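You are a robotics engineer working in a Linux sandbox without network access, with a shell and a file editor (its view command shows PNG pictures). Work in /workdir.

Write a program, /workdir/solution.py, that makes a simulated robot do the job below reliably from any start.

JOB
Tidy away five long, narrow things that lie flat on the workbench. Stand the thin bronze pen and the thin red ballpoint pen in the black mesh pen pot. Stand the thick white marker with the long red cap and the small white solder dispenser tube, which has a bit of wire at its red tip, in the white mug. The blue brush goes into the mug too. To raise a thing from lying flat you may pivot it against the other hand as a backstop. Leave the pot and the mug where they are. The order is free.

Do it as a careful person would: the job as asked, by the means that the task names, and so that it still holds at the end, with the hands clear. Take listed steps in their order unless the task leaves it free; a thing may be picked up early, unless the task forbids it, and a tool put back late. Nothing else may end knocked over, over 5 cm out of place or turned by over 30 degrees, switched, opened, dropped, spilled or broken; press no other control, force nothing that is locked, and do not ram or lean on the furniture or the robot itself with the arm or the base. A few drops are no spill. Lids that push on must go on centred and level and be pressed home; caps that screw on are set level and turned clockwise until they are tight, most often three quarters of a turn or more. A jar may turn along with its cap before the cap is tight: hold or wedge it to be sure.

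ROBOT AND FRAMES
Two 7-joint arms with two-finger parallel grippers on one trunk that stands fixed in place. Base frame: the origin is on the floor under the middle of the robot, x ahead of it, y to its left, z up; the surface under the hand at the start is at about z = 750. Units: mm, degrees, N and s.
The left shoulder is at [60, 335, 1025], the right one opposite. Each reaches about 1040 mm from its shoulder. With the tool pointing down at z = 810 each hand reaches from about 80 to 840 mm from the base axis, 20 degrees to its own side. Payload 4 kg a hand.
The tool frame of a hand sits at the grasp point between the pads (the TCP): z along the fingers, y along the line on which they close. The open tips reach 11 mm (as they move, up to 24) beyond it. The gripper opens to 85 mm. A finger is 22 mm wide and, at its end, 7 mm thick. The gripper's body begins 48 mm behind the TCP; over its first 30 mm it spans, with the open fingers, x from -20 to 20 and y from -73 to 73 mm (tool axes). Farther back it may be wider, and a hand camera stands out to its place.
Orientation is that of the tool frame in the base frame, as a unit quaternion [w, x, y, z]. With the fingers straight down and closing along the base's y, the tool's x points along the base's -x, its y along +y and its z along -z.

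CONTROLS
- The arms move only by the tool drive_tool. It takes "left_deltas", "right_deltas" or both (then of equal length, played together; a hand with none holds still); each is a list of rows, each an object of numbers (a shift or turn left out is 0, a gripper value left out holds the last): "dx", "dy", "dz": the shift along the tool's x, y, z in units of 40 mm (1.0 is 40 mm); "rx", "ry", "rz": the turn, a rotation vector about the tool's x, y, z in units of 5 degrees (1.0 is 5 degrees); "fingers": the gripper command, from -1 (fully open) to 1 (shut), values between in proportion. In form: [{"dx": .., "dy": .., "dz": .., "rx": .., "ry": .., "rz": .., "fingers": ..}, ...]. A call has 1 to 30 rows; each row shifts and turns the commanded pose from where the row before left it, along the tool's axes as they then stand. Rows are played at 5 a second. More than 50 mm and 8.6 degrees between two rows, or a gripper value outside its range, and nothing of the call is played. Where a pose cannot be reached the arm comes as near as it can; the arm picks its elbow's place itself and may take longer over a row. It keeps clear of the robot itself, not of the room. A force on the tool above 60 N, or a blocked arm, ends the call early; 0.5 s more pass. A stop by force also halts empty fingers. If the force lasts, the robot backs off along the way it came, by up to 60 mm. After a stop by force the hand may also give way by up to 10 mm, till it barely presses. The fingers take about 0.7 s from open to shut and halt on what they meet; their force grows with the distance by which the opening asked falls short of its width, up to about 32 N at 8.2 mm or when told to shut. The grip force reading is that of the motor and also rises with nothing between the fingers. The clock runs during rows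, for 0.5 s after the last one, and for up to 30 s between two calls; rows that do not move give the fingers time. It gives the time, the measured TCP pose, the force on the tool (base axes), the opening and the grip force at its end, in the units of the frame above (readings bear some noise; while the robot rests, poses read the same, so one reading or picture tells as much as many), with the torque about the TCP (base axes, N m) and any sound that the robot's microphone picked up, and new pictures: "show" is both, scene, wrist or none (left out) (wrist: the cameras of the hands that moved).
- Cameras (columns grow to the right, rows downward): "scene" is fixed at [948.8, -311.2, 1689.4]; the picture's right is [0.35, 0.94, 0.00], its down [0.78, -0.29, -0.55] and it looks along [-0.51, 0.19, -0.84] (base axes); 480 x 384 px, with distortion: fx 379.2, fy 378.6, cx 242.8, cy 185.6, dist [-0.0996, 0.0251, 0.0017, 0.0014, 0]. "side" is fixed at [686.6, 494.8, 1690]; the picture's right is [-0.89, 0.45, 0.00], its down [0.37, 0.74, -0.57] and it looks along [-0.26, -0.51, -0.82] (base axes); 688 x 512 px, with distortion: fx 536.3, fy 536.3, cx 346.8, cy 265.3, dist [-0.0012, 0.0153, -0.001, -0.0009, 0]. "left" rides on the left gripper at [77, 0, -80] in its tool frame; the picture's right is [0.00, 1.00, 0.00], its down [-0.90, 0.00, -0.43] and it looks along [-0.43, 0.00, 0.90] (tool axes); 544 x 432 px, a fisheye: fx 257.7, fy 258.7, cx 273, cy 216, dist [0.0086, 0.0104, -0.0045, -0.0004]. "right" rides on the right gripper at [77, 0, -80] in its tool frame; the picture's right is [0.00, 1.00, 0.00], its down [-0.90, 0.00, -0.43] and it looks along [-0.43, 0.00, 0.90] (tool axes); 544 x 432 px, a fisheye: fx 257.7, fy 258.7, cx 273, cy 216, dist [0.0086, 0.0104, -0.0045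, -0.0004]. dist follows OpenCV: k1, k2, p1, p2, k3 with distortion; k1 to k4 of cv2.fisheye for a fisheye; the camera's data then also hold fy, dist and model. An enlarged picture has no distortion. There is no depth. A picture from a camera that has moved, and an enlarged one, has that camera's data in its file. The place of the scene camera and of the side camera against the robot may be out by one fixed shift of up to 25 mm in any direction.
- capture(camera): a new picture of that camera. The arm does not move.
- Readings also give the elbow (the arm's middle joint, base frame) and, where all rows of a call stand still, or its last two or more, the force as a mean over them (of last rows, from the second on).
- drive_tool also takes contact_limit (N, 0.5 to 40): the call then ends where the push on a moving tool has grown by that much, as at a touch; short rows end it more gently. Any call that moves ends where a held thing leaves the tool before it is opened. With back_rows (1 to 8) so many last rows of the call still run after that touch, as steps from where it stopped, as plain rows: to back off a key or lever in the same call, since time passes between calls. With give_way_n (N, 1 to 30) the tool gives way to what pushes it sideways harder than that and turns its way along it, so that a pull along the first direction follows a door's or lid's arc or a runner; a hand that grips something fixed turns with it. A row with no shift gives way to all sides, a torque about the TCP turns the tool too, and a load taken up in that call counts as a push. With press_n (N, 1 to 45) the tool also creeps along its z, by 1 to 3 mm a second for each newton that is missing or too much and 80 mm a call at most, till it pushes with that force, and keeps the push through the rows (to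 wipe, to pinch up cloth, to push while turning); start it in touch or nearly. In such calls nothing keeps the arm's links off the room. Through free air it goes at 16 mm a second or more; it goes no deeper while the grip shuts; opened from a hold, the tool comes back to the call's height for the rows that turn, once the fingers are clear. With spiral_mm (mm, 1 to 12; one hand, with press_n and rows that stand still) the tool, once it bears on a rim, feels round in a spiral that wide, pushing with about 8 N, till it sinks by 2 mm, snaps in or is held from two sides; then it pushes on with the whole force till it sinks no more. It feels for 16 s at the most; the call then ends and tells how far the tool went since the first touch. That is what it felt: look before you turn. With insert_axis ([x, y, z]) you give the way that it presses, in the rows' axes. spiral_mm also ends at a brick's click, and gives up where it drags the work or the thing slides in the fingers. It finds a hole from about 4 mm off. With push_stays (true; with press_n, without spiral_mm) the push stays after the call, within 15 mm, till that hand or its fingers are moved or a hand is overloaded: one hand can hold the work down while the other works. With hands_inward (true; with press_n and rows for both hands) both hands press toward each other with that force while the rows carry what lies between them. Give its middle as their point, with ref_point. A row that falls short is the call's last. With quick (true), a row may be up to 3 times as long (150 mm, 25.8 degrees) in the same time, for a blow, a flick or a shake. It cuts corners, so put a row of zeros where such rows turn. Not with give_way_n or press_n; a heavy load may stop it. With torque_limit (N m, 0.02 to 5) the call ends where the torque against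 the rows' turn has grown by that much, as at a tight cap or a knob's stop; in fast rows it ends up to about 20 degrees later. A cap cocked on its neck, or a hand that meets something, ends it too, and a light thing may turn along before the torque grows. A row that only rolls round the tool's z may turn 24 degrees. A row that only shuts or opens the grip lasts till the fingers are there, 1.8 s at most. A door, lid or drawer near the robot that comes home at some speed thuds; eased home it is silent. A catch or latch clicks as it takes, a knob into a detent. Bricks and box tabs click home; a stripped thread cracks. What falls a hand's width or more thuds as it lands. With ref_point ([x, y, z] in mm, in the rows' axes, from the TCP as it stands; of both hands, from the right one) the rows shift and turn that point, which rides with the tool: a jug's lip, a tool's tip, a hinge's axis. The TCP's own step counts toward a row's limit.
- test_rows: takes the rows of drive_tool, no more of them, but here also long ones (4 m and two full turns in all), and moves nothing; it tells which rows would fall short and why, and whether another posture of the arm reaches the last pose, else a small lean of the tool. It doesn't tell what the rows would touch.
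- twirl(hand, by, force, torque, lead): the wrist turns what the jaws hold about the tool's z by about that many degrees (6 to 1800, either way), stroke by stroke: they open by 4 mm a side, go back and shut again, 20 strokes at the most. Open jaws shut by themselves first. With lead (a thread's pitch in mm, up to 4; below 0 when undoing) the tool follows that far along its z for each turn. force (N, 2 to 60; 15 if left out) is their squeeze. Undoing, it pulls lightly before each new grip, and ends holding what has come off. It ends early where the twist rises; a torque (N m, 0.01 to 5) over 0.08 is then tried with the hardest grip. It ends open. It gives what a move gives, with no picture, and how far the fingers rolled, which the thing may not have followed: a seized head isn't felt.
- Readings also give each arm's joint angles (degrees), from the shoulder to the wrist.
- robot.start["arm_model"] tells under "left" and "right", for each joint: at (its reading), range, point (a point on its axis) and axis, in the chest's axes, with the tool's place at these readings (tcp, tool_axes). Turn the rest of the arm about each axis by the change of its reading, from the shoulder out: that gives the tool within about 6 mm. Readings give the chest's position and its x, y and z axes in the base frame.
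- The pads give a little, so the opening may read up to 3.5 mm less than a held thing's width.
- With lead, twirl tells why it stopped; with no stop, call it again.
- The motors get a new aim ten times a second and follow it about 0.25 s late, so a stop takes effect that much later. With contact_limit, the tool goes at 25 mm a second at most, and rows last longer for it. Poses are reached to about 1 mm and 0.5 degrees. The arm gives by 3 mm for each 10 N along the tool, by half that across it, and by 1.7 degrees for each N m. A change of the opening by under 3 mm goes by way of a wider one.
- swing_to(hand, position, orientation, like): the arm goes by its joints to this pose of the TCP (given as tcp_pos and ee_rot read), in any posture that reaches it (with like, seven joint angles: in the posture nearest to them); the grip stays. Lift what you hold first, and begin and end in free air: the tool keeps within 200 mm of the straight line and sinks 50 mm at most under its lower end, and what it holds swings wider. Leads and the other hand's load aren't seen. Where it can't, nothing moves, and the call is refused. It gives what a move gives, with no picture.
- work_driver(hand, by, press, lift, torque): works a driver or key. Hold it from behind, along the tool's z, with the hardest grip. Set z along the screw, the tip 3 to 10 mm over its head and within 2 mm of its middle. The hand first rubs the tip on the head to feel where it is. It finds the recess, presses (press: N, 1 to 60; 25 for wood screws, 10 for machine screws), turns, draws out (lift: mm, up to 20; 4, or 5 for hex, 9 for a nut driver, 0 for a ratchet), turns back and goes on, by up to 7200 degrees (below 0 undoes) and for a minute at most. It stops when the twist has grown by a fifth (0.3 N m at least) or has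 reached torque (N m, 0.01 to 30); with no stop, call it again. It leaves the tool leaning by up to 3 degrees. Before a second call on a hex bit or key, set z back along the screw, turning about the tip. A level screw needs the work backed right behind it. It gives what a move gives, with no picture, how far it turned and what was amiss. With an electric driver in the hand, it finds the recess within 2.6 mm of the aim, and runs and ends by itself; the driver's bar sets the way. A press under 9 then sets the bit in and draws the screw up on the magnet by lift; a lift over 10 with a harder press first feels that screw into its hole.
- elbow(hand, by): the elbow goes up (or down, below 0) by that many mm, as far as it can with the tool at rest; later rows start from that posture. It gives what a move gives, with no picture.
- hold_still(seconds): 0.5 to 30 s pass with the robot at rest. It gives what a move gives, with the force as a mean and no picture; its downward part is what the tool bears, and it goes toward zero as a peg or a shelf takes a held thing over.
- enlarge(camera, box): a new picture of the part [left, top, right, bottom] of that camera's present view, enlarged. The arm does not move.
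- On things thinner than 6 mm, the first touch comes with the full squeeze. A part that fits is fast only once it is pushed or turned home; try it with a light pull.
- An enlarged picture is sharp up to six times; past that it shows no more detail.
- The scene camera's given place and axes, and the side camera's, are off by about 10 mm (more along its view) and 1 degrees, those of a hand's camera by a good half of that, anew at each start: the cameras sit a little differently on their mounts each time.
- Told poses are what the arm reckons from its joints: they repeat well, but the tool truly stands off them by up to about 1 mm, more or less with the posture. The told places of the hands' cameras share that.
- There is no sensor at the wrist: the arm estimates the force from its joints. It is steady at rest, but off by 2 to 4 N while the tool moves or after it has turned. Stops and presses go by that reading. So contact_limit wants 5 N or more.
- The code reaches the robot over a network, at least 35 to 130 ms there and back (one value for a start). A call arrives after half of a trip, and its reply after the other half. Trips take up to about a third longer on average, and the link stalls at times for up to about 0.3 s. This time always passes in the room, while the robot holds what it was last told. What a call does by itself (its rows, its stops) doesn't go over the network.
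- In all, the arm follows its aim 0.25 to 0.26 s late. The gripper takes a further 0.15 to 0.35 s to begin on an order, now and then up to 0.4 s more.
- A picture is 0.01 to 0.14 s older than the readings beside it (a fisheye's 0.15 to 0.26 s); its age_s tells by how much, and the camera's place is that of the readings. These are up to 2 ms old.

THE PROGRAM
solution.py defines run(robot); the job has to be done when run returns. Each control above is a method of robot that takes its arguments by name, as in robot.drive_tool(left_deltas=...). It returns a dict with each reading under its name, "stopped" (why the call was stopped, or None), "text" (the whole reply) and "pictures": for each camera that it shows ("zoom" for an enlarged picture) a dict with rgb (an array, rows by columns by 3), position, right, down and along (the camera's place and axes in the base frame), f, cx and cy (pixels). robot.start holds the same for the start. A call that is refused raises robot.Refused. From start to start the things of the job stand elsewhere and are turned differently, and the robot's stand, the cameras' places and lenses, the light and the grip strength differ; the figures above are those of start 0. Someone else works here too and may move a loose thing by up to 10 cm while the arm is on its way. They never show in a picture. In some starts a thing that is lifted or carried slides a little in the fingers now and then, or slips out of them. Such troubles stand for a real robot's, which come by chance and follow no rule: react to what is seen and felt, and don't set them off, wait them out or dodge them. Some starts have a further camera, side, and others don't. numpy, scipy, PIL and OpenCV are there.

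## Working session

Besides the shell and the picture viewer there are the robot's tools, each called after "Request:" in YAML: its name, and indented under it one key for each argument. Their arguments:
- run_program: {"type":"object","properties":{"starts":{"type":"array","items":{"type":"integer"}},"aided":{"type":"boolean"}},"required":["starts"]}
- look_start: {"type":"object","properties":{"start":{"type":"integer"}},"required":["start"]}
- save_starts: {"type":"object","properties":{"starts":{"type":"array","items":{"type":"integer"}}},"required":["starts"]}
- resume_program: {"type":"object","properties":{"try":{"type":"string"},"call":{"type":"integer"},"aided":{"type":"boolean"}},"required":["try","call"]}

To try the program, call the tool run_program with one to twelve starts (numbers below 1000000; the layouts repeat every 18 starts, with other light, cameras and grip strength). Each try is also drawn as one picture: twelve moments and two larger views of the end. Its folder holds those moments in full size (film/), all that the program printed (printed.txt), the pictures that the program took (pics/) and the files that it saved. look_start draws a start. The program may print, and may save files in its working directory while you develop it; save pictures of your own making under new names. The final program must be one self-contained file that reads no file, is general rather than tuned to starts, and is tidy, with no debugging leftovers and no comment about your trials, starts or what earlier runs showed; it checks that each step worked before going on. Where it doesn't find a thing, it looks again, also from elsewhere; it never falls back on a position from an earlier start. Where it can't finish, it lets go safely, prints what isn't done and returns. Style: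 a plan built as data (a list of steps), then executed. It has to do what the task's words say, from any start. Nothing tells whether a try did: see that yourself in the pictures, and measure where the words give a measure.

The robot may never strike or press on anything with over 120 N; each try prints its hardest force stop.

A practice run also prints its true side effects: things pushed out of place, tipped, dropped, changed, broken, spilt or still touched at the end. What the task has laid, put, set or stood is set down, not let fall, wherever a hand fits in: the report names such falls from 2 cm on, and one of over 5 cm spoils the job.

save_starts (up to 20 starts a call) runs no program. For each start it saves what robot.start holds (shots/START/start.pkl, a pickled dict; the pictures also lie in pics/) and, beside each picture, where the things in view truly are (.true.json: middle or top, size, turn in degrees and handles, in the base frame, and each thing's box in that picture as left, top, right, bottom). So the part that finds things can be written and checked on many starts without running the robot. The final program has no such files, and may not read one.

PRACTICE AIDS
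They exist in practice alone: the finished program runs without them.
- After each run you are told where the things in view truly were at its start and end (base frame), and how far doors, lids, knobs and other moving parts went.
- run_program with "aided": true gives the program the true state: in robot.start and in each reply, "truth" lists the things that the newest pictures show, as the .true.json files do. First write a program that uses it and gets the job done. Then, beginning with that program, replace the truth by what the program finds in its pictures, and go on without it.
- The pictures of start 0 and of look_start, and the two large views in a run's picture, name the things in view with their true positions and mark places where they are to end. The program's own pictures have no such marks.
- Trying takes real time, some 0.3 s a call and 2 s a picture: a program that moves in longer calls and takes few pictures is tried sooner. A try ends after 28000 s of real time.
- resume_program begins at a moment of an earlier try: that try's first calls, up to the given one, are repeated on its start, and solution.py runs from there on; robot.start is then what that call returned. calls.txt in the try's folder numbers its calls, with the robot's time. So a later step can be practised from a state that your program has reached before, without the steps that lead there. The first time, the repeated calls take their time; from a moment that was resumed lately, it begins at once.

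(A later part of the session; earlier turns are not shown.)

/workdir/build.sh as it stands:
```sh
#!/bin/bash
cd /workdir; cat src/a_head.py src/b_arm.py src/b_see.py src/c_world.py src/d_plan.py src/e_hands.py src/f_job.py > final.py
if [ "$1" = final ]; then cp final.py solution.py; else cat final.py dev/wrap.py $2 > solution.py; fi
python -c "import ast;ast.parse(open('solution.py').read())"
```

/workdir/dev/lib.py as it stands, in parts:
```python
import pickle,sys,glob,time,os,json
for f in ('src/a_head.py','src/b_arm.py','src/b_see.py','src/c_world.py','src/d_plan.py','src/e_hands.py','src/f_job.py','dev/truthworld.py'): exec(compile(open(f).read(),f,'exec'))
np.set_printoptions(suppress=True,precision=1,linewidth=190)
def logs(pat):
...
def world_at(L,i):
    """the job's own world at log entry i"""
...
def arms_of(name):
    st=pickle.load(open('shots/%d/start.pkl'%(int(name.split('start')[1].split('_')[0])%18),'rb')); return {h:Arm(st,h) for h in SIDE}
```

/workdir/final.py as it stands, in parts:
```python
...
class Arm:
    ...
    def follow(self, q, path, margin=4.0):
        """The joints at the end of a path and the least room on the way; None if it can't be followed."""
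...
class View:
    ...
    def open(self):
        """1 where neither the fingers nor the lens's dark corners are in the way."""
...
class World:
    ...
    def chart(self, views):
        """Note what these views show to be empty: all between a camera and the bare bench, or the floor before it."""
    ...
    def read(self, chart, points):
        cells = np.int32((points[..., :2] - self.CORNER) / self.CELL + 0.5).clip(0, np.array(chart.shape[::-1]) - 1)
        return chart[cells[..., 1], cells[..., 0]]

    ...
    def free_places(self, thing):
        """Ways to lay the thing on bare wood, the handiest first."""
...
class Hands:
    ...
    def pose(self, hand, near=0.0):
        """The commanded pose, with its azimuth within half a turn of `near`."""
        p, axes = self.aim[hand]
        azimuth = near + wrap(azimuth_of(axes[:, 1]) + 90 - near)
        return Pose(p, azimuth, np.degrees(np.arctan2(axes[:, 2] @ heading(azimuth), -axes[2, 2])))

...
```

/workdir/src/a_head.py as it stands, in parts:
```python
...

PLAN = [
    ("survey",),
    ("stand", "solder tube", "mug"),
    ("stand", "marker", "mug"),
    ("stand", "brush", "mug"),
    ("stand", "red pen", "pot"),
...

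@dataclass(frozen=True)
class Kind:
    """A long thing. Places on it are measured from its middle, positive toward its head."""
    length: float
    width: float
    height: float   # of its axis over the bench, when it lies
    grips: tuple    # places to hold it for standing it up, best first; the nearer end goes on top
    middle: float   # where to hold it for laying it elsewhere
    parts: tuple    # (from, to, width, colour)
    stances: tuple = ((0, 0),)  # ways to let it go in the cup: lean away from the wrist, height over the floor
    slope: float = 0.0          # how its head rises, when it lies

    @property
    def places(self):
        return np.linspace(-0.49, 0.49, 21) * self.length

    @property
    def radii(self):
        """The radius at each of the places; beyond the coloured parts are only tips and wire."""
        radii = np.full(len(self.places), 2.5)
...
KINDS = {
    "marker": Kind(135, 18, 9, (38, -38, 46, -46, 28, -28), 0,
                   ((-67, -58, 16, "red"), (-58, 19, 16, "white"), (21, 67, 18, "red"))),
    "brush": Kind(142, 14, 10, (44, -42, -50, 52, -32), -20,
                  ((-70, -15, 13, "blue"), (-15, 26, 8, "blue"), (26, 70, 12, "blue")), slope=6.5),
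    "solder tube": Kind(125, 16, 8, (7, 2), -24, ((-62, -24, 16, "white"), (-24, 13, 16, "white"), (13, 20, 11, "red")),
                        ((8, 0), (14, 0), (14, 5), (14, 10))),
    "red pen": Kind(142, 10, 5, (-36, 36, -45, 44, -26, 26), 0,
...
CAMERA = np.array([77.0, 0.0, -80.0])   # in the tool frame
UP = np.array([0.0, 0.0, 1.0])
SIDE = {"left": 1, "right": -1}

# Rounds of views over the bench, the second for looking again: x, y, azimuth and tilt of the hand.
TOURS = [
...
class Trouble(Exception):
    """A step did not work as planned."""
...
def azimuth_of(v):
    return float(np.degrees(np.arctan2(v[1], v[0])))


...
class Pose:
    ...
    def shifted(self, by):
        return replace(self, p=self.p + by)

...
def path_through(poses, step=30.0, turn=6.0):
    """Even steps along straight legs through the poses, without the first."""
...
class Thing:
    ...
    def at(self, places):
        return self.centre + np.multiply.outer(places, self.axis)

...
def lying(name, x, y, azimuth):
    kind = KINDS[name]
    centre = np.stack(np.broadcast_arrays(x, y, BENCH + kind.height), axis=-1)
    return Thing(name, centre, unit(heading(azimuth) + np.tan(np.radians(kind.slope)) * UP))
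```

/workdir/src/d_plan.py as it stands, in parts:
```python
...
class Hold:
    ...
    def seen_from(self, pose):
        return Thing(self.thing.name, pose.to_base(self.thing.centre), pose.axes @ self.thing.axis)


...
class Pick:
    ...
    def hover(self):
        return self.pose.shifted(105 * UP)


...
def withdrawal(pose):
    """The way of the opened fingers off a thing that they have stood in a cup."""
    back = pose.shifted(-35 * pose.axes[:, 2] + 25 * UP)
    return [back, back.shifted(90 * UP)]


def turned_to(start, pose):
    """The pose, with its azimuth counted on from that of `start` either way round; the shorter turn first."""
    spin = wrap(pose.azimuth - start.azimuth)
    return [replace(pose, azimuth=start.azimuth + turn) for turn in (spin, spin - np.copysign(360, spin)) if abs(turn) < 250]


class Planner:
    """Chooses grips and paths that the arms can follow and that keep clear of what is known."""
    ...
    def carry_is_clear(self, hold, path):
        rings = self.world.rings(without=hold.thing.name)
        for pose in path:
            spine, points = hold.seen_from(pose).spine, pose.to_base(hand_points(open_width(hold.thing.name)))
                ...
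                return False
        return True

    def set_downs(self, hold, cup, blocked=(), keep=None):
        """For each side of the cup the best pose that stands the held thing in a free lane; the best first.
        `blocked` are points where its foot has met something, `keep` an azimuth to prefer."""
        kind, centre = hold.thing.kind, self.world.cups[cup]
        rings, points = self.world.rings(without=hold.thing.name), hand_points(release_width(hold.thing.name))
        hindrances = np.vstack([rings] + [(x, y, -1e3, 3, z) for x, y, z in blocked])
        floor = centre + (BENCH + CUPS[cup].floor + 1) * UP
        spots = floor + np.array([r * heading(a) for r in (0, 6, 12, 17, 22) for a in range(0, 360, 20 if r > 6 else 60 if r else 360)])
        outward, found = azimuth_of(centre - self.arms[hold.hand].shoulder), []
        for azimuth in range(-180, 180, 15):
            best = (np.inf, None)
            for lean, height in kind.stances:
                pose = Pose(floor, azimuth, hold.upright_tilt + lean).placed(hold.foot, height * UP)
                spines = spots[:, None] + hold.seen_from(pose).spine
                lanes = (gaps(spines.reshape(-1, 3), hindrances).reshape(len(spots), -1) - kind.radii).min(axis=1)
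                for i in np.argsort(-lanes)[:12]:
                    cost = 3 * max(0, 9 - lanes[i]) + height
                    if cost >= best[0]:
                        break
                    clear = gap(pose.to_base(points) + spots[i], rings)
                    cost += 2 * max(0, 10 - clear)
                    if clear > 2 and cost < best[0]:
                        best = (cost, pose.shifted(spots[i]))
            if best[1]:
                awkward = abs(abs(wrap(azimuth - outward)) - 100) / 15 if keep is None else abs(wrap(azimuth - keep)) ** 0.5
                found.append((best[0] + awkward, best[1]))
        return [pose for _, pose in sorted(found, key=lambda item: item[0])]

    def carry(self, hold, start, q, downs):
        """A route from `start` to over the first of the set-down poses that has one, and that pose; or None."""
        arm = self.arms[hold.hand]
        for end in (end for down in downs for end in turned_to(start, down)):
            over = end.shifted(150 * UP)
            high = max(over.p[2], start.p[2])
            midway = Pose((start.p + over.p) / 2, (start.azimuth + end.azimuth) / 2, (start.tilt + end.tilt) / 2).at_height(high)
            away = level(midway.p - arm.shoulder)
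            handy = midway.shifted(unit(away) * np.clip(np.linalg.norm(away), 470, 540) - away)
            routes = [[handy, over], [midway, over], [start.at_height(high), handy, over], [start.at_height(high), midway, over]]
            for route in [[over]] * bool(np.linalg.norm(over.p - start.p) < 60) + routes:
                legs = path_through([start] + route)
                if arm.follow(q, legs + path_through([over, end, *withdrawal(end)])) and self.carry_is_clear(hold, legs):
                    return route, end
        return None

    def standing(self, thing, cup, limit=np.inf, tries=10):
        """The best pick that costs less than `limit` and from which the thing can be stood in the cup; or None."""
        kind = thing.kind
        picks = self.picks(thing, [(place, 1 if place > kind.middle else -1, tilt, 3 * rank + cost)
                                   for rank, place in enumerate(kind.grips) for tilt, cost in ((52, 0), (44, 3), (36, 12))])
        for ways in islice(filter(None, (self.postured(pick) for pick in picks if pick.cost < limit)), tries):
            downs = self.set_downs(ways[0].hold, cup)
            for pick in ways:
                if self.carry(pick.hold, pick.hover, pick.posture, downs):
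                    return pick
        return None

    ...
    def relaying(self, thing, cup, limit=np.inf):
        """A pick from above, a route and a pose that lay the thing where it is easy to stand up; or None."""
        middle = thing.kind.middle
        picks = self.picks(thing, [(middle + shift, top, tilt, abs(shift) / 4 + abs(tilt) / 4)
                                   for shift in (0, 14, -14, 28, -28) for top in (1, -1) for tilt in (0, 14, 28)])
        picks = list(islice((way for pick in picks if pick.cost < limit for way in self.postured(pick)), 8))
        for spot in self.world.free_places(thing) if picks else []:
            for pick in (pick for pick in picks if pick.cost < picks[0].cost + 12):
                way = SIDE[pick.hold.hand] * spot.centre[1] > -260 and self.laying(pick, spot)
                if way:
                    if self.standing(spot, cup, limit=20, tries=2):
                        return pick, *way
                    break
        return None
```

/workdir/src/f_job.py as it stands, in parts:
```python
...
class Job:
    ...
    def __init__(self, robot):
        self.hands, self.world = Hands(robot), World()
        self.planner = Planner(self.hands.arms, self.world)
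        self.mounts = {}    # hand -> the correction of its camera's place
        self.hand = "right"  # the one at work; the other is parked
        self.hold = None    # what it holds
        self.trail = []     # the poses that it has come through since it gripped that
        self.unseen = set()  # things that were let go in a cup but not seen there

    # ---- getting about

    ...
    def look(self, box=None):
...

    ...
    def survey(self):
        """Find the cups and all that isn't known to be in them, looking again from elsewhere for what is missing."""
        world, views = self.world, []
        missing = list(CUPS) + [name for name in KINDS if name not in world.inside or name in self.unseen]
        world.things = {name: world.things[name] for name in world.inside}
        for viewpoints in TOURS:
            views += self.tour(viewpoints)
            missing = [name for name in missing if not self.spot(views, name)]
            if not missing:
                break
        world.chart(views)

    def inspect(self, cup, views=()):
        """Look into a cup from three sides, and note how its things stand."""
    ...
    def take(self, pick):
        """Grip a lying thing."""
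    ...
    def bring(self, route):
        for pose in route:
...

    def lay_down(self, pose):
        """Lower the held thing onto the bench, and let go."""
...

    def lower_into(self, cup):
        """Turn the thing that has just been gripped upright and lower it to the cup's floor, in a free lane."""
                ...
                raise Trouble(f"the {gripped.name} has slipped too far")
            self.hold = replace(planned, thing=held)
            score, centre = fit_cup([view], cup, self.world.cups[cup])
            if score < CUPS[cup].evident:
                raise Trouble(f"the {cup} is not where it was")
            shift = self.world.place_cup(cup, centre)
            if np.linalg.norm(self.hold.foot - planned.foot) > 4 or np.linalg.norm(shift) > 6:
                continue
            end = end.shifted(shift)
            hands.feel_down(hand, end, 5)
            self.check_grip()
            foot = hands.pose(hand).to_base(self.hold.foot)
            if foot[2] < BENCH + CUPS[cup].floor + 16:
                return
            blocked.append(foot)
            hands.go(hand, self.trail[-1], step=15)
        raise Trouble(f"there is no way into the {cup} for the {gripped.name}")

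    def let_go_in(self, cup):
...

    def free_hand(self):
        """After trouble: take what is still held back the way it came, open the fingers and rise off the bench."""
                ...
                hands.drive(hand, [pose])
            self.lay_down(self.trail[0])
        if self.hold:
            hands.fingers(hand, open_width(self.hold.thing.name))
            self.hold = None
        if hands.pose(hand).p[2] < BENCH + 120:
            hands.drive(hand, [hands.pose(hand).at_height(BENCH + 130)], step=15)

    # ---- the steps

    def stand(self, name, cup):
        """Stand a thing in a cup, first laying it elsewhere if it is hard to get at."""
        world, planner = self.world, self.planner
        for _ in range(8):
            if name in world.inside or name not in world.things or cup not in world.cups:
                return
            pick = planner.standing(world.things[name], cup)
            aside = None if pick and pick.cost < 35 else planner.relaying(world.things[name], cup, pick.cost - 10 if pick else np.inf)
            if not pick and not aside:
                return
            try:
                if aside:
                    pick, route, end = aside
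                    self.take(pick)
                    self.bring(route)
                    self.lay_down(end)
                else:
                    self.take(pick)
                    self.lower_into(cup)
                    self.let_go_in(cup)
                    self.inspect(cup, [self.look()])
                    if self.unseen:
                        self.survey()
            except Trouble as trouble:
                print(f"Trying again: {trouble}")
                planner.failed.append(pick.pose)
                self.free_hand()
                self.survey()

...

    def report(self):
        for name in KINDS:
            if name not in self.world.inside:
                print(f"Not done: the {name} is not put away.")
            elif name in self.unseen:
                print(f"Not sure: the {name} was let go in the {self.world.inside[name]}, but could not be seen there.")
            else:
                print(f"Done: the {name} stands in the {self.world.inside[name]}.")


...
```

```bash
cd /workdir; export OMP_NUM_THREADS=1; python - <<'E'
import re
def sub(f,a,b):
    s=open(f).read(); assert s.count(a)==1,(f,a,s.count(a)); open(f,'w').write(s.replace(a,b))
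sub('src/a_head.py','''    stances: tuple = ((0, 0),)  # ways to let it go in the cup: lean away from the wrist, height over the floor
    slope: float = 0.0          # how its head rises, when it lies''','''    slope: float = 0.0  # how its head rises, when it lies
    stances: tuple = ((0, 0), (8, 0), (8, 8))   # ways to let it go: lean away from the wrist, height over the cup's floor''')
sub('src/a_head.py','''                        ((8, 0), (14, 0), (14, 5), (14, 10))),''','''                        stances=((8, 0), (14, 0), (14, 5), (14, 10))),''')
sub('src/d_plan.py','''cost = 3 * max(0, 9 - lanes[i]) + height''','''cost = 3 * max(0, 9 - lanes[i]) + 1.5 * height + lean / 4''')
sub('src/d_plan.py','''    def carry(self, hold, start, q, downs):
        """A route from `start` to over the first of the set-down poses that has one, and that pose; or None."""
        arm = self.arms[hold.hand]
        for end in (end for down in downs for end in turned_to(start, down)):
            over = end.shifted(150 * UP)
''','''    def carry(self, hold, start, q, downs, margin=4.0):
        """A route from `start` to over the first of the set-down poses that has one, and that pose; or None.
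        At the route's end the hand's camera has the cup in view."""
        arm = self.arms[hold.hand]
        for end in (end for down in downs for end in turned_to(start, down)):
            over = replace(end.shifted(APPROACH), tilt=max(end.tilt, -38))
''')
sub('src/d_plan.py','''                legs = path_through([start] + route)
                if arm.follow(q, legs + path_through([over, end, *withdrawal(end)])) and self.carry_is_clear(hold, legs):''','''                legs = path_through([start, *route, end.shifted(APPROACH)])
                if arm.follow(q, legs + path_through([legs[-1], end, *withdrawal(end)]), margin) and self.carry_is_clear(hold, legs):''')
sub('src/d_plan.py','''((52, 0), (44, 3), (36, 12))''','''((52, 0), (44, 3), (36, 22))''')
sub('src/d_plan.py','''self.carry(pick.hold, pick.hover, pick.posture, downs):''','''self.carry(pick.hold, pick.hover, pick.posture, downs, margin=9):''')
sub('src/d_plan.py','''        for spot in self.world.free_places(thing) if picks else []:''','''        for ease, spot in product((12, 35), self.world.free_places(thing) if picks else []):''')
sub('src/d_plan.py','''limit=20, tries=2''','''limit=ease, tries=2''')
sub('src/a_head.py','''UP = np.array([0.0, 0.0, 1.0])
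''','''UP = np.array([0.0, 0.0, 1.0])
HOVER = 105 * UP    # from a grip on the bench to where the hand comes down from
APPROACH = 150 * UP  # the same for a thing's place in its cup
''')
for f in ('src/d_plan.py','src/f_job.py'):
    s=open(f).read().replace('105 * UP','HOVER'); open(f,'w').write(s)
sub('src/f_job.py','''            end = end.shifted(shift)
            hands.feel_down''','''            end = end.shifted(shift)
            self.bring([end.shifted(APPROACH)])
            hands.feel_down''')
sub('src/f_job.py','''pick.cost < 35 else planner.relaying(world.things[name], cup, pick.cost - 10 if pick else np.inf)''','''pick.cost < 30 else planner.relaying(world.things[name], cup, pick.cost - 10 if pick else np.inf)''')
E
cat > dev/t22.py <<'E'
exec(open('dev/lib.py').read())
for name,L in logs(sys.argv[1]):
  seen=set()
  for i,e in enumerate(L):
    if e['tag']=='confirm' and e['name'] not in seen and e['name'] in sys.argv[2:]:
        seen.add(e['name']); n=e['name']; cup=[c for st,*c in PLAN if c and c[0]==n][0][1]
        w=world_at(L,i); P=Planner(arms_of(name),w); t0=time.time()
        p=P.standing(w.things[n],cup); t1=time.time(); print(name,n,p and (p.hold.hand,p.hold.place,p.pose.tilt,round(p.cost)),round(t1-t0,1))
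        if not p or p.cost>=30:
            r=P.relaying(w.things[n],cup,p.cost-10 if p else np.inf); t2=time.time()
            if r:
                s=r[0].hold.seen_from(r[2]); s=lying(n,*s.centre[:2],azimuth_of(s.axis)); p=P.standing(s,cup)
                print('   relay',r[0].hold.hand,r[0].pose.tilt,round(r[0].cost),'to',s.centre,round(azimuth_of(s.axis)),'h',round(r[1][0].p[2]),round(t2-t1,1),'then',(p.hold.hand,p.hold.place,p.pose.tilt,round(p.cost)))
E
timeout 550 python dev/t22.py runs/010_start4 "solder tube" marker brush "red pen" "bronze pen"
```

```text
010_start4 solder tube None 0.0
   relay left 0 0 to [442. 150. 758.] 90 h 820 1.5 then ('left', 7, 52, 0)
010_start4 marker ('left', 38, 52, 0) 0.8
010_start4 brush ('left', -42, 44, 6) 1.1
010_start4 red pen ('left', 26, 36, 37) 1.6
   relay left 0 0 to [367. 100. 755.] 90 h 820 0.8 then ('left', 36, 52, 3)
010_start4 bronze pen ('right', -32, 44, 53) 1.3
   relay right 0 5 to [692. -50. 755.] 45 h 880 3.0 then ('right', -32, 44, 8)
```

```bash
cd /workdir; export OMP_NUM_THREADS=1; cat > dev/sub.py <<'E'
def sub(f,a,b):
    f='/workdir/'+(f if '/' in f else 'src/'+f); s=open(f).read(); assert s.count(a)==1,(f,a,s.count(a)); open(f,'w').write(s.replace(a,b))
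def between(f,a,b,new):
    f='/workdir/'+(f if '/' in f else 'src/'+f); s=open(f).read(); assert s.count(a)==1,(f,a,s.count(a)); i=s.index(a); j=s.index(b,i+1) if b else len(s); open(f,'w').write(s[:i]+new+s[j:])
E
python - <<'E'
exec(open('/workdir/dev/sub.py').read())
between('f_job.py','    # ---- the steps','    def report(self):','''    def recover(self):
        if self.in_doubt:
            self.free_hand()
            self.survey()

    # ---- the steps

    def stand(self, name, cup):
        """Stand a thing in a cup, first laying it elsewhere if it is hard to get at."""
        world, planner = self.world, self.planner
        for _ in range(9):
            self.recover()
            if name in world.inside:
                return
            if name not in world.things or cup not in world.cups:
                raise Trouble(f"the {name if cup in world.cups else cup} was not found")
            pick = planner.standing(world.things[name], cup)
            aside = None if pick and pick.cost < 30 else planner.relaying(world.things[name], cup, pick.cost - 10 if pick else np.inf)
            if not pick and not aside:
                raise Trouble(f"there is no way to get at the {name}")
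            try:
                if aside:
                    pick, route, end = aside
                    self.take(pick)
                    self.bring(route)
                    self.lay_down(end)
                else:
                    self.take(pick)
                    self.lower_into(cup)
                    self.let_go_in(cup)
                    self.inspect(cup, [self.look()])
                    self.in_doubt = name in self.unseen
            except Trouble as trouble:
                print(f"Trying again: {trouble}")
                planner.failed.append(pick.pose)
                self.in_doubt = True

    def check(self):
        """Look into both cups once more; whatever isn't seen there is looked for on the bench."""
        self.recover()
        for cup in self.world.cups:
            self.inspect(cup)
        if self.unseen or len(self.world.inside) < len(KINDS):
            self.survey()

''')
sub('f_job.py','''        self.unseen = set()  # things that were let go in a cup but not seen there
''','''        self.unseen = set()  # things that were let go in a cup but not seen there
        self.in_doubt = True  # whether the bench has to be looked over before going on
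''')
sub('f_job.py','''        world.chart(views)
''','''        world.chart(views)
        self.in_doubt = False
''')
between('a_head.py','PLAN = [','@dataclass','''TIDYING = [
    ("stand", "solder tube", "mug"),
    ("stand", "marker", "mug"),
    ("stand", "brush", "mug"),
    ("stand", "red pen", "pot"),
    ("stand", "bronze pen", "pot"),
]
# The second round of tidying only handles what the check has found still lying about.
PLAN = [("survey",), *TIDYING, ("check",), *TIDYING, ("free_hand",), ("park", "left"), ("park", "right")]


''')
E
./build.sh dev
```

```text
(no output)
```

Request:
run_program:
  starts: [11,13,14,16,17,19]
  aided: true

```text
start 11: the program ran to its end; ended at 759 s after 337 calls; force stops 0; side effects: none; picture: runs/011_start11/film.png
truly, at the start (base frame, mm): bronze pen middle [713.0, -430.0, 755.0], turned -43.0 degrees; pen pot middle [478.0, 51.0, 799.0], turned 78.0 degrees; pen middle [342.0, 16.0, 755.0], turned -81.0 degrees; antistatic brush middle [531.0, 322.0, 756.0], turned 2.0 degrees; mug middle [436.0, -110.0, 799.0], turned -106.0 degrees; marker pen middle [383.0, 256.0, 759.0], turned -114.0 degrees; solder wire dispenser middle [498.0, 140.0, 758.0], turned -90.0 degrees; red hook-up wire middle [518.0, -286.0, 784.0]; blue hook-up wire middle [513.0, -284.0, 782.0]; black hook-up wire middle [520.0, -287.0, 781.0]; leather desk pad middle [524.0, -138.0, 751.0], turned -179.0 degrees; orange hook-up wire middle [525.0, -288.0, 778.0]; debug adapter middle [566.0, -213.0, 766.0], turned 180.0 degrees; black test probe middle [460.0, -267.0, 756.0], turned -85.0 degrees; teal hook-up wire middle [528.0, -289.0, 775.0]; ribbon cable middle [564.0, -237.0, 766.0], turned to -0.0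 degrees (shut 0.0, open 80.0)
truly, at the end (base frame, mm): bronze pen middle [480.0, 56.0, 809.0], turned 157.0 degrees; pen pot middle [478.0, 51.0, 799.0], turned 78.0 degrees; pen middle [465.0, 51.0, 814.0], turned 72.0 degrees; antistatic brush middle [439.0, -126.0, 828.0], turned -89.0 degrees; mug middle [436.0, -110.0, 799.0], turned -106.0 degrees; marker pen middle [435.0, -94.0, 826.0], turned 18.0 degrees; solder wire dispenser middle [461.0, -80.0, 822.0], turned 138.0 degrees; probe needle seven middle [417.0, -491.0, 789.0], slid to -0.0 (shut 0.0, open 12.0); probe needle six middle [433.0, -495.0, 790.0], slid to -0.0 (shut 0.0, open 12.0); red test lead middle [402.0, -626.0, 759.0]; probe needle five middle [441.0, -494.0, 789.0], slid to -0.0 (shut 0.0, open 12.0); probe needle three middle [470.0, -506.0, 790.0], slid to 0.0 (shut 0.0, open 4.0); needle post seven middle [431.0, -454.0, 787.0], turned to 0.0 degrees (shut 0.0, open 25.0); test lead clip middle [486.0, -515.0, 797.0], turned 176.0 degrees; needle post six middle [445.0, -455.0, 787.0], turned to 0.0 degrees (shut 0.0, open 25.0); probe needle two middle [488.0, -506.0, 790.0], slid to 0.0 (shut 0.0, open 4.0)
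truly, parts that move: ribbon cable turns from 0 (shut) to 80 (open) degrees: -0 at the start, -0 to -0 on the way, 0 at the end; needle post one turns from 0 (shut) to 9 (open) degrees: 0 at the start, 0 to 0 on the way, 0 at the end; ribbon cable turns from 0 (shut) to 80 (open) degrees: 0.1 at the start, 0.1 to 0.2 on the way, 0.2 at the end; ribbon cable turns from 0 (shut) to 80 (open) degrees: -0.1 at the start, -0.1 to -0.1 on the way, -0.1 at the end; ribbon cable turns from 0 (shut) to 80 (open) degrees: -0.2 at the start, -0.2 to -0.2 on the way, -0.2 at the end; ribbon cable turns from 0 (shut) to 80 (open) degrees: -0 at the start, -0 to -0 on the way, -0 at the end; ribbon cable turns from 0 (shut) to 80 (open) degrees: -0 at the start, -0 to -0 on the way, 0 at the end; ribbon cable turns from 0 (shut) to 80 (open) degrees: 0 at the start, 0 to 0 on the way, 0 at the end

start 13: the program ran to its end; ended at 761 s after 350 calls; force stops 0; side effects: none; picture: runs/011_start13/film.png
truly, at the start (base frame, mm): bronze pen middle [713.0, -430.0, 755.0], turned -43.0 degrees; pen pot middle [534.0, 55.0, 799.0], turned -89.0 degrees; pen middle [391.0, 45.0, 755.0], turned -28.0 degrees; antistatic brush middle [563.0, 433.0, 756.0], turned -8.0 degrees; mug middle [473.0, -149.0, 799.0], turned 86.0 degrees; marker pen middle [383.0, 320.0, 759.0], turned -31.0 degrees; solder wire dispenser middle [498.0, 140.0, 758.0], turned -90.0 degrees; leather desk pad middle [524.0, -138.0, 751.0], turned -179.0 degrees; red hook-up wire middle [518.0, -286.0, 784.0]; blue hook-up wire middle [513.0, -284.0, 782.0]; black hook-up wire middle [520.0, -287.0, 781.0]; debug adapter middle [566.0, -213.0, 766.0], turned 180.0 degrees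; orange hook-up wire middle [525.0, -288.0, 778.0]; ribbon cable middle [564.0, -237.0, 766.0], turned to -0.0 degrees (shut 0.0, open 80.0); black test probe middle [460.0, -267.0, 756.0], turned -85.0 degrees; teal hook-up wire middle [528.0, -289.0, 775.0]
truly, at the end (base frame, mm): bronze pen middle [533.0, 83.0, 819.0], turned -16.0 degrees; pen pot middle [534.0, 55.0, 799.0], turned -89.0 degrees; pen middle [542.0, 57.0, 813.0], turned 41.0 degrees; antistatic brush middle [471.0, -156.0, 830.0], turned 51.0 degrees; mug middle [473.0, -149.0, 799.0], turned 86.0 degrees; marker pen middle [458.0, -185.0, 826.0], turned -111.0 degrees; solder wire dispenser middle [469.0, -173.0, 821.0], turned 173.0 degrees; probe needle seven middle [417.0, -491.0, 789.0], slid to -0.0 (shut 0.0, open 12.0); probe needle six middle [433.0, -495.0, 790.0], slid to -0.0 (shut 0.0, open 12.0); red test lead middle [402.0, -626.0, 759.0]; probe needle five middle [441.0, -494.0, 789.0], slid to -0.0 (shut 0.0, open 12.0); probe needle three middle [470.0, -506.0, 790.0], slid to 0.0 (shut 0.0, open 4.0); needle post seven middle [431.0, -454.0, 787.0], turned to 0.0 degrees (shut 0.0, open 25.0); test lead clip middle [486.0, -515.0, 797.0], turned 176.0 degrees; needle post six middle [445.0, -455.0, 787.0], turned to 0.0 degrees (shut 0.0, open 25.0); probe needle two middle [488.0, -506.0, 790.0], slid to 0.0 (shut 0.0, open 4.0)
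truly, parts that move: ribbon cable turns from 0 (shut) to 80 (open) degrees: -0 at the start, -0 to -0 on the way, 0 at the end; needle post one turns from 0 (shut) to 9 (open) degrees: 0 at the start, 0 to 0 on the way, 0 at the end; ribbon cable turns from 0 (shut) to 80 (open) degrees: 0.1 at the start, 0.1 to 0.2 on the way, 0.2 at the end; ribbon cable turns from 0 (shut) to 80 (open) degrees: -0.1 at the start, -0.1 to -0.1 on the way, -0.1 at the end; ribbon cable turns from 0 (shut) to 80 (open) degrees: -0.2 at the start, -0.2 to -0.2 on the way, -0.2 at the end; ribbon cable turns from 0 (shut) to 80 (open) degrees: -0 at the start, -0 to -0 on the way, -0 at the end; ribbon cable turns from 0 (shut) to 80 (open) degrees: -0 at the start, -0 to -0 on the way, 0 at the end; ribbon cable turns from 0 (shut) to 80 (open) degrees: 0 at the start, 0 to 0 on the way, 0 at the end

start 14: the program ran to its end; ended at 725 s after 325 calls; force stops 0; side effects: none; picture: runs/011_start14/film.png
truly, at the start (base frame, mm): bronze pen middle [663.0, -430.0, 755.0], turned -43.0 degrees; pen pot middle [526.0, 33.0, 799.0], turned 87.0 degrees; pen middle [366.0, 103.0, 755.0], turned 5.0 degrees; antistatic brush middle [427.0, 376.0, 756.0], turned -116.0 degrees; mug middle [433.0, -99.0, 799.0], turned -137.0 degrees; marker pen middle [320.0, 318.0, 759.0], turned 64.0 degrees; solder wire dispenser middle [448.0, 140.0, 758.0], turned -90.0 degrees; leather desk pad middle [474.0, -138.0, 751.0], turned -179.0 degrees; debug adapter middle [516.0, -213.0, 766.0], turned 180.0 degrees; red hook-up wire middle [468.0, -286.0, 784.0]; blue hook-up wire middle [463.0, -284.0, 782.0]; black hook-up wire middle [470.0, -287.0, 781.0];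 ribbon cable middle [514.0, -254.0, 768.0], turned to 0.0 degrees (shut 0.0, open 80.0); orange hook-up wire middle [475.0, -288.0, 778.0]; teal hook-up wire middle [478.0, -289.0, 775.0]; ribbon cable middle [522.0, -276.0, 772.0], turned to 0.0 degrees (shut 0.0, open 80.0)
truly, at the end (base frame, mm): bronze pen middle [522.0, 32.0, 810.0], turned -149.0 degrees; pen pot middle [526.0, 33.0, 799.0], turned 87.0 degrees; pen middle [522.0, 46.0, 814.0], turned 45.0 degrees; antistatic brush middle [437.0, -101.0, 819.0], turned 88.0 degrees; mug middle [433.0, -99.0, 799.0], turned -137.0 degrees; marker pen middle [468.0, -89.0, 826.0], turned 29.0 degrees; solder wire dispenser middle [449.0, -88.0, 821.0], turned -38.0 degrees; probe needle seven middle [367.0, -491.0, 789.0], slid to -0.0 (shut 0.0, open 12.0); probe needle six middle [383.0, -495.0, 790.0], slid to -0.0 (shut 0.0, open 12.0); probe needle five middle [391.0, -494.0, 789.0], slid to -0.0 (shut 0.0, open 12.0); red test lead middle [352.0, -626.0, 759.0]; test lead clip middle [436.0, -515.0, 797.0], turned 176.0 degrees; probe needle three middle [420.0, -506.0, 790.0], slid to 0.0 (shut 0.0, open 4.0); needle post seven middle [381.0, -454.0, 787.0], turned to 0.0 degrees (shut 0.0, open 25.0); probe needle two middle [438.0, -506.0, 790.0], slid to 0.0 (shut 0.0, open 4.0); needle post six middle [395.0, -455.0, 787.0], turned to 0.0 degrees (shut 0.0, open 25.0)
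truly, parts that move: ribbon cable turns from 0 (shut) to 80 (open) degrees: 0 at the start, 0 to 0 on the way, 0 at the end; ribbon cable turns from 0 (shut) to 80 (open) degrees: 0 at the start, 0 to 0 on the way, 0 at the end; ribbon cable turns from 0 (shut) to 80 (open) degrees: -0.2 at the start, -0.2 to -0.2 on the way, -0.2 at the end; ribbon cable turns from 0 (shut) to 80 (open) degrees: 0.1 at the start, 0.1 to 0.2 on the way, 0.2 at the end; ribbon cable turns from 0 (shut) to 80 (open) degrees: -0.1 at the start, -0.1 to -0.1 on the way, -0.1 at the end; ribbon cable turns from 0 (shut) to 80 (open) degrees: -0 at the start, -0 to -0 on the way, -0 at the end; ribbon cable turns from 0 (shut) to 80 (open) degrees: -0 at the start, -0 to -0 on the way, 0 at the end; probe needle four slides from 0 (shut) to 12 (open) mm: 0 at the start, 0 to 0 on the way, 0 at the end

start 16: the program ran to its end; ended at 620 s after 284 calls; force stops 0; side effects: none; picture: runs/011_start16/film.png
truly, at the start (base frame, mm): bronze pen middle [713.0, -430.0, 755.0], turned -43.0 degrees; pen pot middle [563.0, 40.0, 799.0], turned 78.0 degrees; pen middle [375.0, 60.0, 755.0], turned -90.0 degrees; antistatic brush middle [546.0, 321.0, 756.0], turned 156.0 degrees; mug middle [435.0, -132.0, 799.0], turned -54.0 degrees; marker pen middle [351.0, 219.0, 759.0], turned -108.0 degrees; solder wire dispenser middle [498.0, 140.0, 758.0], turned -90.0 degrees; red hook-up wire middle [518.0, -286.0, 784.0]; blue hook-up wire middle [513.0, -284.0, 782.0]; black hook-up wire middle [520.0, -287.0, 781.0]; orange hook-up wire middle [525.0, -288.0, 778.0]; black test probe middle [460.0, -267.0, 756.0], turned -85.0 degrees; teal hook-up wire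 middle [528.0, -289.0, 775.0]; red test probe middle [431.0, -280.0, 756.0], turned -87.0 degrees; leather desk pad middle [524.0, -138.0, 751.0], turned -179.0 degrees; debug adapter middle [566.0, -213.0, 766.0], turned 180.0 degrees
truly, at the end (base frame, mm): bronze pen middle [563.0, 45.0, 809.0], turned -172.0 degrees; pen pot middle [562.0, 40.0, 799.0], turned 79.0 degrees; pen middle [573.0, 50.0, 813.0], turned -72.0 degrees; antistatic brush middle [416.0, -119.0, 830.0], turned -11.0 degrees; mug middle [435.0, -132.0, 799.0], turned -54.0 degrees; marker pen middle [435.0, -128.0, 826.0], turned 15.0 degrees; solder wire dispenser middle [446.0, -105.0, 821.0], turned -44.0 degrees; probe needle seven middle [417.0, -491.0, 789.0], slid to -0.0 (shut 0.0, open 12.0); probe needle six middle [433.0, -495.0, 790.0], slid to -0.0 (shut 0.0, open 12.0); red test lead middle [402.0, -626.0, 759.0]; probe needle five middle [441.0, -494.0, 789.0], slid to -0.0 (shut 0.0, open 12.0); probe needle three middle [470.0, -506.0, 790.0], slid to 0.0 (shut 0.0, open 4.0); needle post seven middle [431.0, -454.0, 787.0], turned to 0.0 degrees (shut 0.0, open 25.0); test lead clip middle [486.0, -515.0, 797.0], turned 176.0 degrees; needle post six middle [445.0, -455.0, 787.0], turned to 0.0 degrees (shut 0.0, open 25.0); probe needle two middle [488.0, -506.0, 790.0], slid to 0.0 (shut 0.0, open 4.0)
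truly, parts that move: needle post one turns from 0 (shut) to 9 (open) degrees: 0 at the start, 0 to 0 on the way, 0 at the end; ribbon cable turns from 0 (shut) to 80 (open) degrees: 0.1 at the start, 0.1 to 0.2 on the way, 0.2 at the end; ribbon cable turns from 0 (shut) to 80 (open) degrees: -0.1 at the start, -0.1 to -0.1 on the way, -0.1 at the end; ribbon cable turns from 0 (shut) to 80 (open) degrees: -0.2 at the start, -0.2 to -0.2 on the way, -0.2 at the end; ribbon cable turns from 0 (shut) to 80 (open) degrees: -0 at the start, -0 to -0 on the way, -0 at the end; ribbon cable turns from 0 (shut) to 80 (open) degrees: -0 at the start, -0 to -0 on the way, 0 at the end; ribbon cable turns from 0 (shut) to 80 (open) degrees: 0 at the start, 0 to 0 on the way, 0 at the end; ribbon cable turns from 0 (shut) to 80 (open) degrees: 0 at the start, 0 to 0 on the way, 0 at the end

start 17: the program ran to its end; ended at 761 s after 349 calls; force stops 0; side effects: none; picture: runs/011_start17/film.png
truly, at the start (base frame, mm): bronze pen middle [714.0, -480.0, 755.0], turned -43.0 degrees; pen pot middle [555.0, 4.0, 799.0], turned 133.0 degrees; pen middle [402.0, 20.0, 755.0], turned -12.0 degrees; antistatic brush middle [570.0, 402.0, 756.0], turned -110.0 degrees; mug middle [445.0, -120.0, 799.0], turned -7.0 degrees; marker pen middle [383.0, 253.0, 759.0], turned -3.0 degrees; solder wire dispenser middle [498.0, 90.0, 758.0], turned -90.0 degrees; leather desk pad middle [525.0, -188.0, 751.0], turned -179.0 degrees; blue hook-up wire middle [513.0, -333.0, 782.0]; red hook-up wire middle [518.0, -336.0, 784.0]; black hook-up wire middle [520.0, -336.0, 781.0]; debug adapter middle [566.0, -262.0, 766.0], turned -180.0 degrees; black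 test probe middle [460.0, -317.0, 756.0], turned -85.0 degrees; orange hook-up wire middle [525.0, -338.0, 778.0]; ribbon cable middle [564.0, -287.0, 766.0], turned to -0.0 degrees (shut 0.0, open 80.0); red test probe middle [431.0, -330.0, 756.0], turned -87.0 degrees
truly, at the end (base frame, mm): bronze pen middle [557.0, 12.0, 809.0], turned 179.0 degrees; pen pot middle [555.0, 6.0, 799.0], turned 133.0 degrees; pen middle [536.0, -5.0, 822.0], turned -148.0 degrees; antistatic brush middle [427.0, -99.0, 830.0], turned -142.0 degrees; mug middle [445.0, -120.0, 799.0], turned -8.0 degrees; marker pen middle [420.0, -119.0, 826.0], turned 15.0 degrees; solder wire dispenser middle [450.0, -112.0, 820.0], turned -28.0 degrees; probe needle seven middle [418.0, -541.0, 789.0], slid to -0.0 (shut 0.0, open 12.0); probe needle six middle [433.0, -545.0, 790.0], slid to -0.0 (shut 0.0, open 12.0); probe needle five middle [442.0, -544.0, 789.0], slid to -0.0 (shut 0.0, open 12.0); needle post seven middle [431.0, -504.0, 787.0], turned to 0.0 degrees (shut 0.0, open 25.0); probe needle three middle [470.0, -556.0, 790.0], slid to 0.0 (shut 0.0, open 4.0); needle post six middle [445.0, -505.0, 787.0], turned to 0.0 degrees (shut 0.0, open 25.0); test lead clip middle [486.0, -564.0, 797.0], turned 176.0 degrees; red test lead middle [402.0, -675.0, 759.0]; needle post five middle [459.0, -505.0, 787.0], turned to 0.0 degrees (shut 0.0, open 25.0)
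truly, parts that move: ribbon cable turns from 0 (shut) to 80 (open) degrees: -0 at the start, -0 to -0 on the way, 0 at the end; ribbon cable turns from 0 (shut) to 80 (open) degrees: 0.1 at the start, 0.1 to 0.2 on the way, 0.2 at the end; ribbon cable turns from 0 (shut) to 80 (open) degrees: -0.1 at the start, -0.1 to -0.1 on the way, -0.1 at the end; ribbon cable turns from 0 (shut) to 80 (open) degrees: -0 at the start, -0 to -0 on the way, -0 at the end; ribbon cable turns from 0 (shut) to 80 (open) degrees: -0.2 at the start, -0.2 to -0.2 on the way, -0.2 at the end; ribbon cable turns from 0 (shut) to 80 (open) degrees: 0 at the start, 0 to 0 on the way, -0 at the end; ribbon cable turns from 0 (shut) to 80 (open) degrees: -0 at the start, -0 to -0 on the way, 0 at the end; ribbon cable turns from 0 (shut) to 80 (open) degrees: 0 at the start, 0 to 0 on the way, 0 at the end

start 19: the program ran to its end; ended at 619 s after 282 calls; force stops 0; side effects: none; picture: runs/011_start19/film.png
truly, at the start (base frame, mm): bronze pen middle [713.0, -480.0, 755.0], turned -43.0 degrees; pen pot middle [463.0, -15.0, 799.0], turned 64.0 degrees; pen middle [351.0, -26.0, 755.0], turned 89.0 degrees; antistatic brush middle [479.0, 235.0, 756.0], turned -111.0 degrees; mug middle [517.0, -156.0, 799.0], turned -80.0 degrees; marker pen middle [377.0, 200.0, 759.0], turned -57.0 degrees; solder wire dispenser middle [498.0, 90.0, 758.0], turned -90.0 degrees; red hook-up wire middle [518.0, -336.0, 784.0]; blue hook-up wire middle [513.0, -334.0, 782.0]; black hook-up wire middle [520.0, -337.0, 781.0]; orange hook-up wire middle [525.0, -338.0, 778.0]; teal hook-up wire middle [528.0, -339.0, 775.0]; ribbon cable middle [564.0, -304.0,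 768.0], turned to 0.0 degrees (shut 0.0, open 80.0); ribbon cable middle [564.0, -287.0, 766.0], turned to -0.0 degrees (shut 0.0, open 80.0); debug adapter middle [566.0, -263.0, 766.0], turned 180.0 degrees; ribbon cable middle [572.0, -326.0, 772.0], turned to 0.0 degrees (shut 0.0, open 80.0)
truly, at the end (base frame, mm): bronze pen middle [480.0, -7.0, 819.0], turned 134.0 degrees; pen pot middle [463.0, -15.0, 799.0], turned 64.0 degrees; pen middle [447.0, -1.0, 822.0], turned -42.0 degrees; antistatic brush middle [546.0, -127.0, 828.0], turned 38.0 degrees; mug middle [517.0, -156.0, 799.0], turned -80.0 degrees; marker pen middle [501.0, -142.0, 826.0], turned -131.0 degrees; solder wire dispenser middle [525.0, -118.0, 821.0], turned -40.0 degrees; probe needle seven middle [417.0, -541.0, 789.0], slid to -0.0 (shut 0.0, open 12.0); probe needle six middle [433.0, -545.0, 790.0], slid to -0.0 (shut 0.0, open 12.0); probe needle five middle [441.0, -544.0, 789.0], slid to -0.0 (shut 0.0, open 12.0); needle post seven middle [431.0, -504.0, 787.0], turned to 0.0 degrees (shut 0.0, open 25.0); needle post six middle [445.0, -505.0, 787.0], turned to 0.0 degrees (shut 0.0, open 25.0); probe needle three middle [470.0, -556.0, 790.0], slid to 0.0 (shut 0.0, open 4.0); test lead clip middle [486.0, -565.0, 797.0], turned 176.0 degrees; red test lead middle [402.0, -676.0, 759.0]; needle post five middle [459.0, -506.0, 787.0], turned to 0.0 degrees (shut 0.0, open 25.0)
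truly, parts that move: ribbon cable turns from 0 (shut) to 80 (open) degrees: 0 at the start, 0 to 0 on the way, 0 at the end; ribbon cable turns from 0 (shut) to 80 (open) degrees: -0 at the start, -0 to -0 on the way, 0 at the end; ribbon cable turns from 0 (shut) to 80 (open) degrees: 0 at the start, 0 to 0 on the way, -0 at the end; ribbon cable turns from 0 (shut) to 80 (open) degrees: 0.1 at the start, 0.1 to 0.2 on the way, 0.2 at the end; ribbon cable turns from 0 (shut) to 80 (open) degrees: -0.1 at the start, -0.1 to -0.1 on the way, -0.1 at the end; ribbon cable turns from 0 (shut) to 80 (open) degrees: -0 at the start, -0 to -0 on the way, -0 at the end; ribbon cable turns from 0 (shut) to 80 (open) degrees: -0.2 at the start, -0.2 to -0.2 on the way, -0.2 at the end; probe needle seven slides from 0 (shut) to 12 (open) mm: -0 at the start, -0 to -0 on the way, -0 at the end
```

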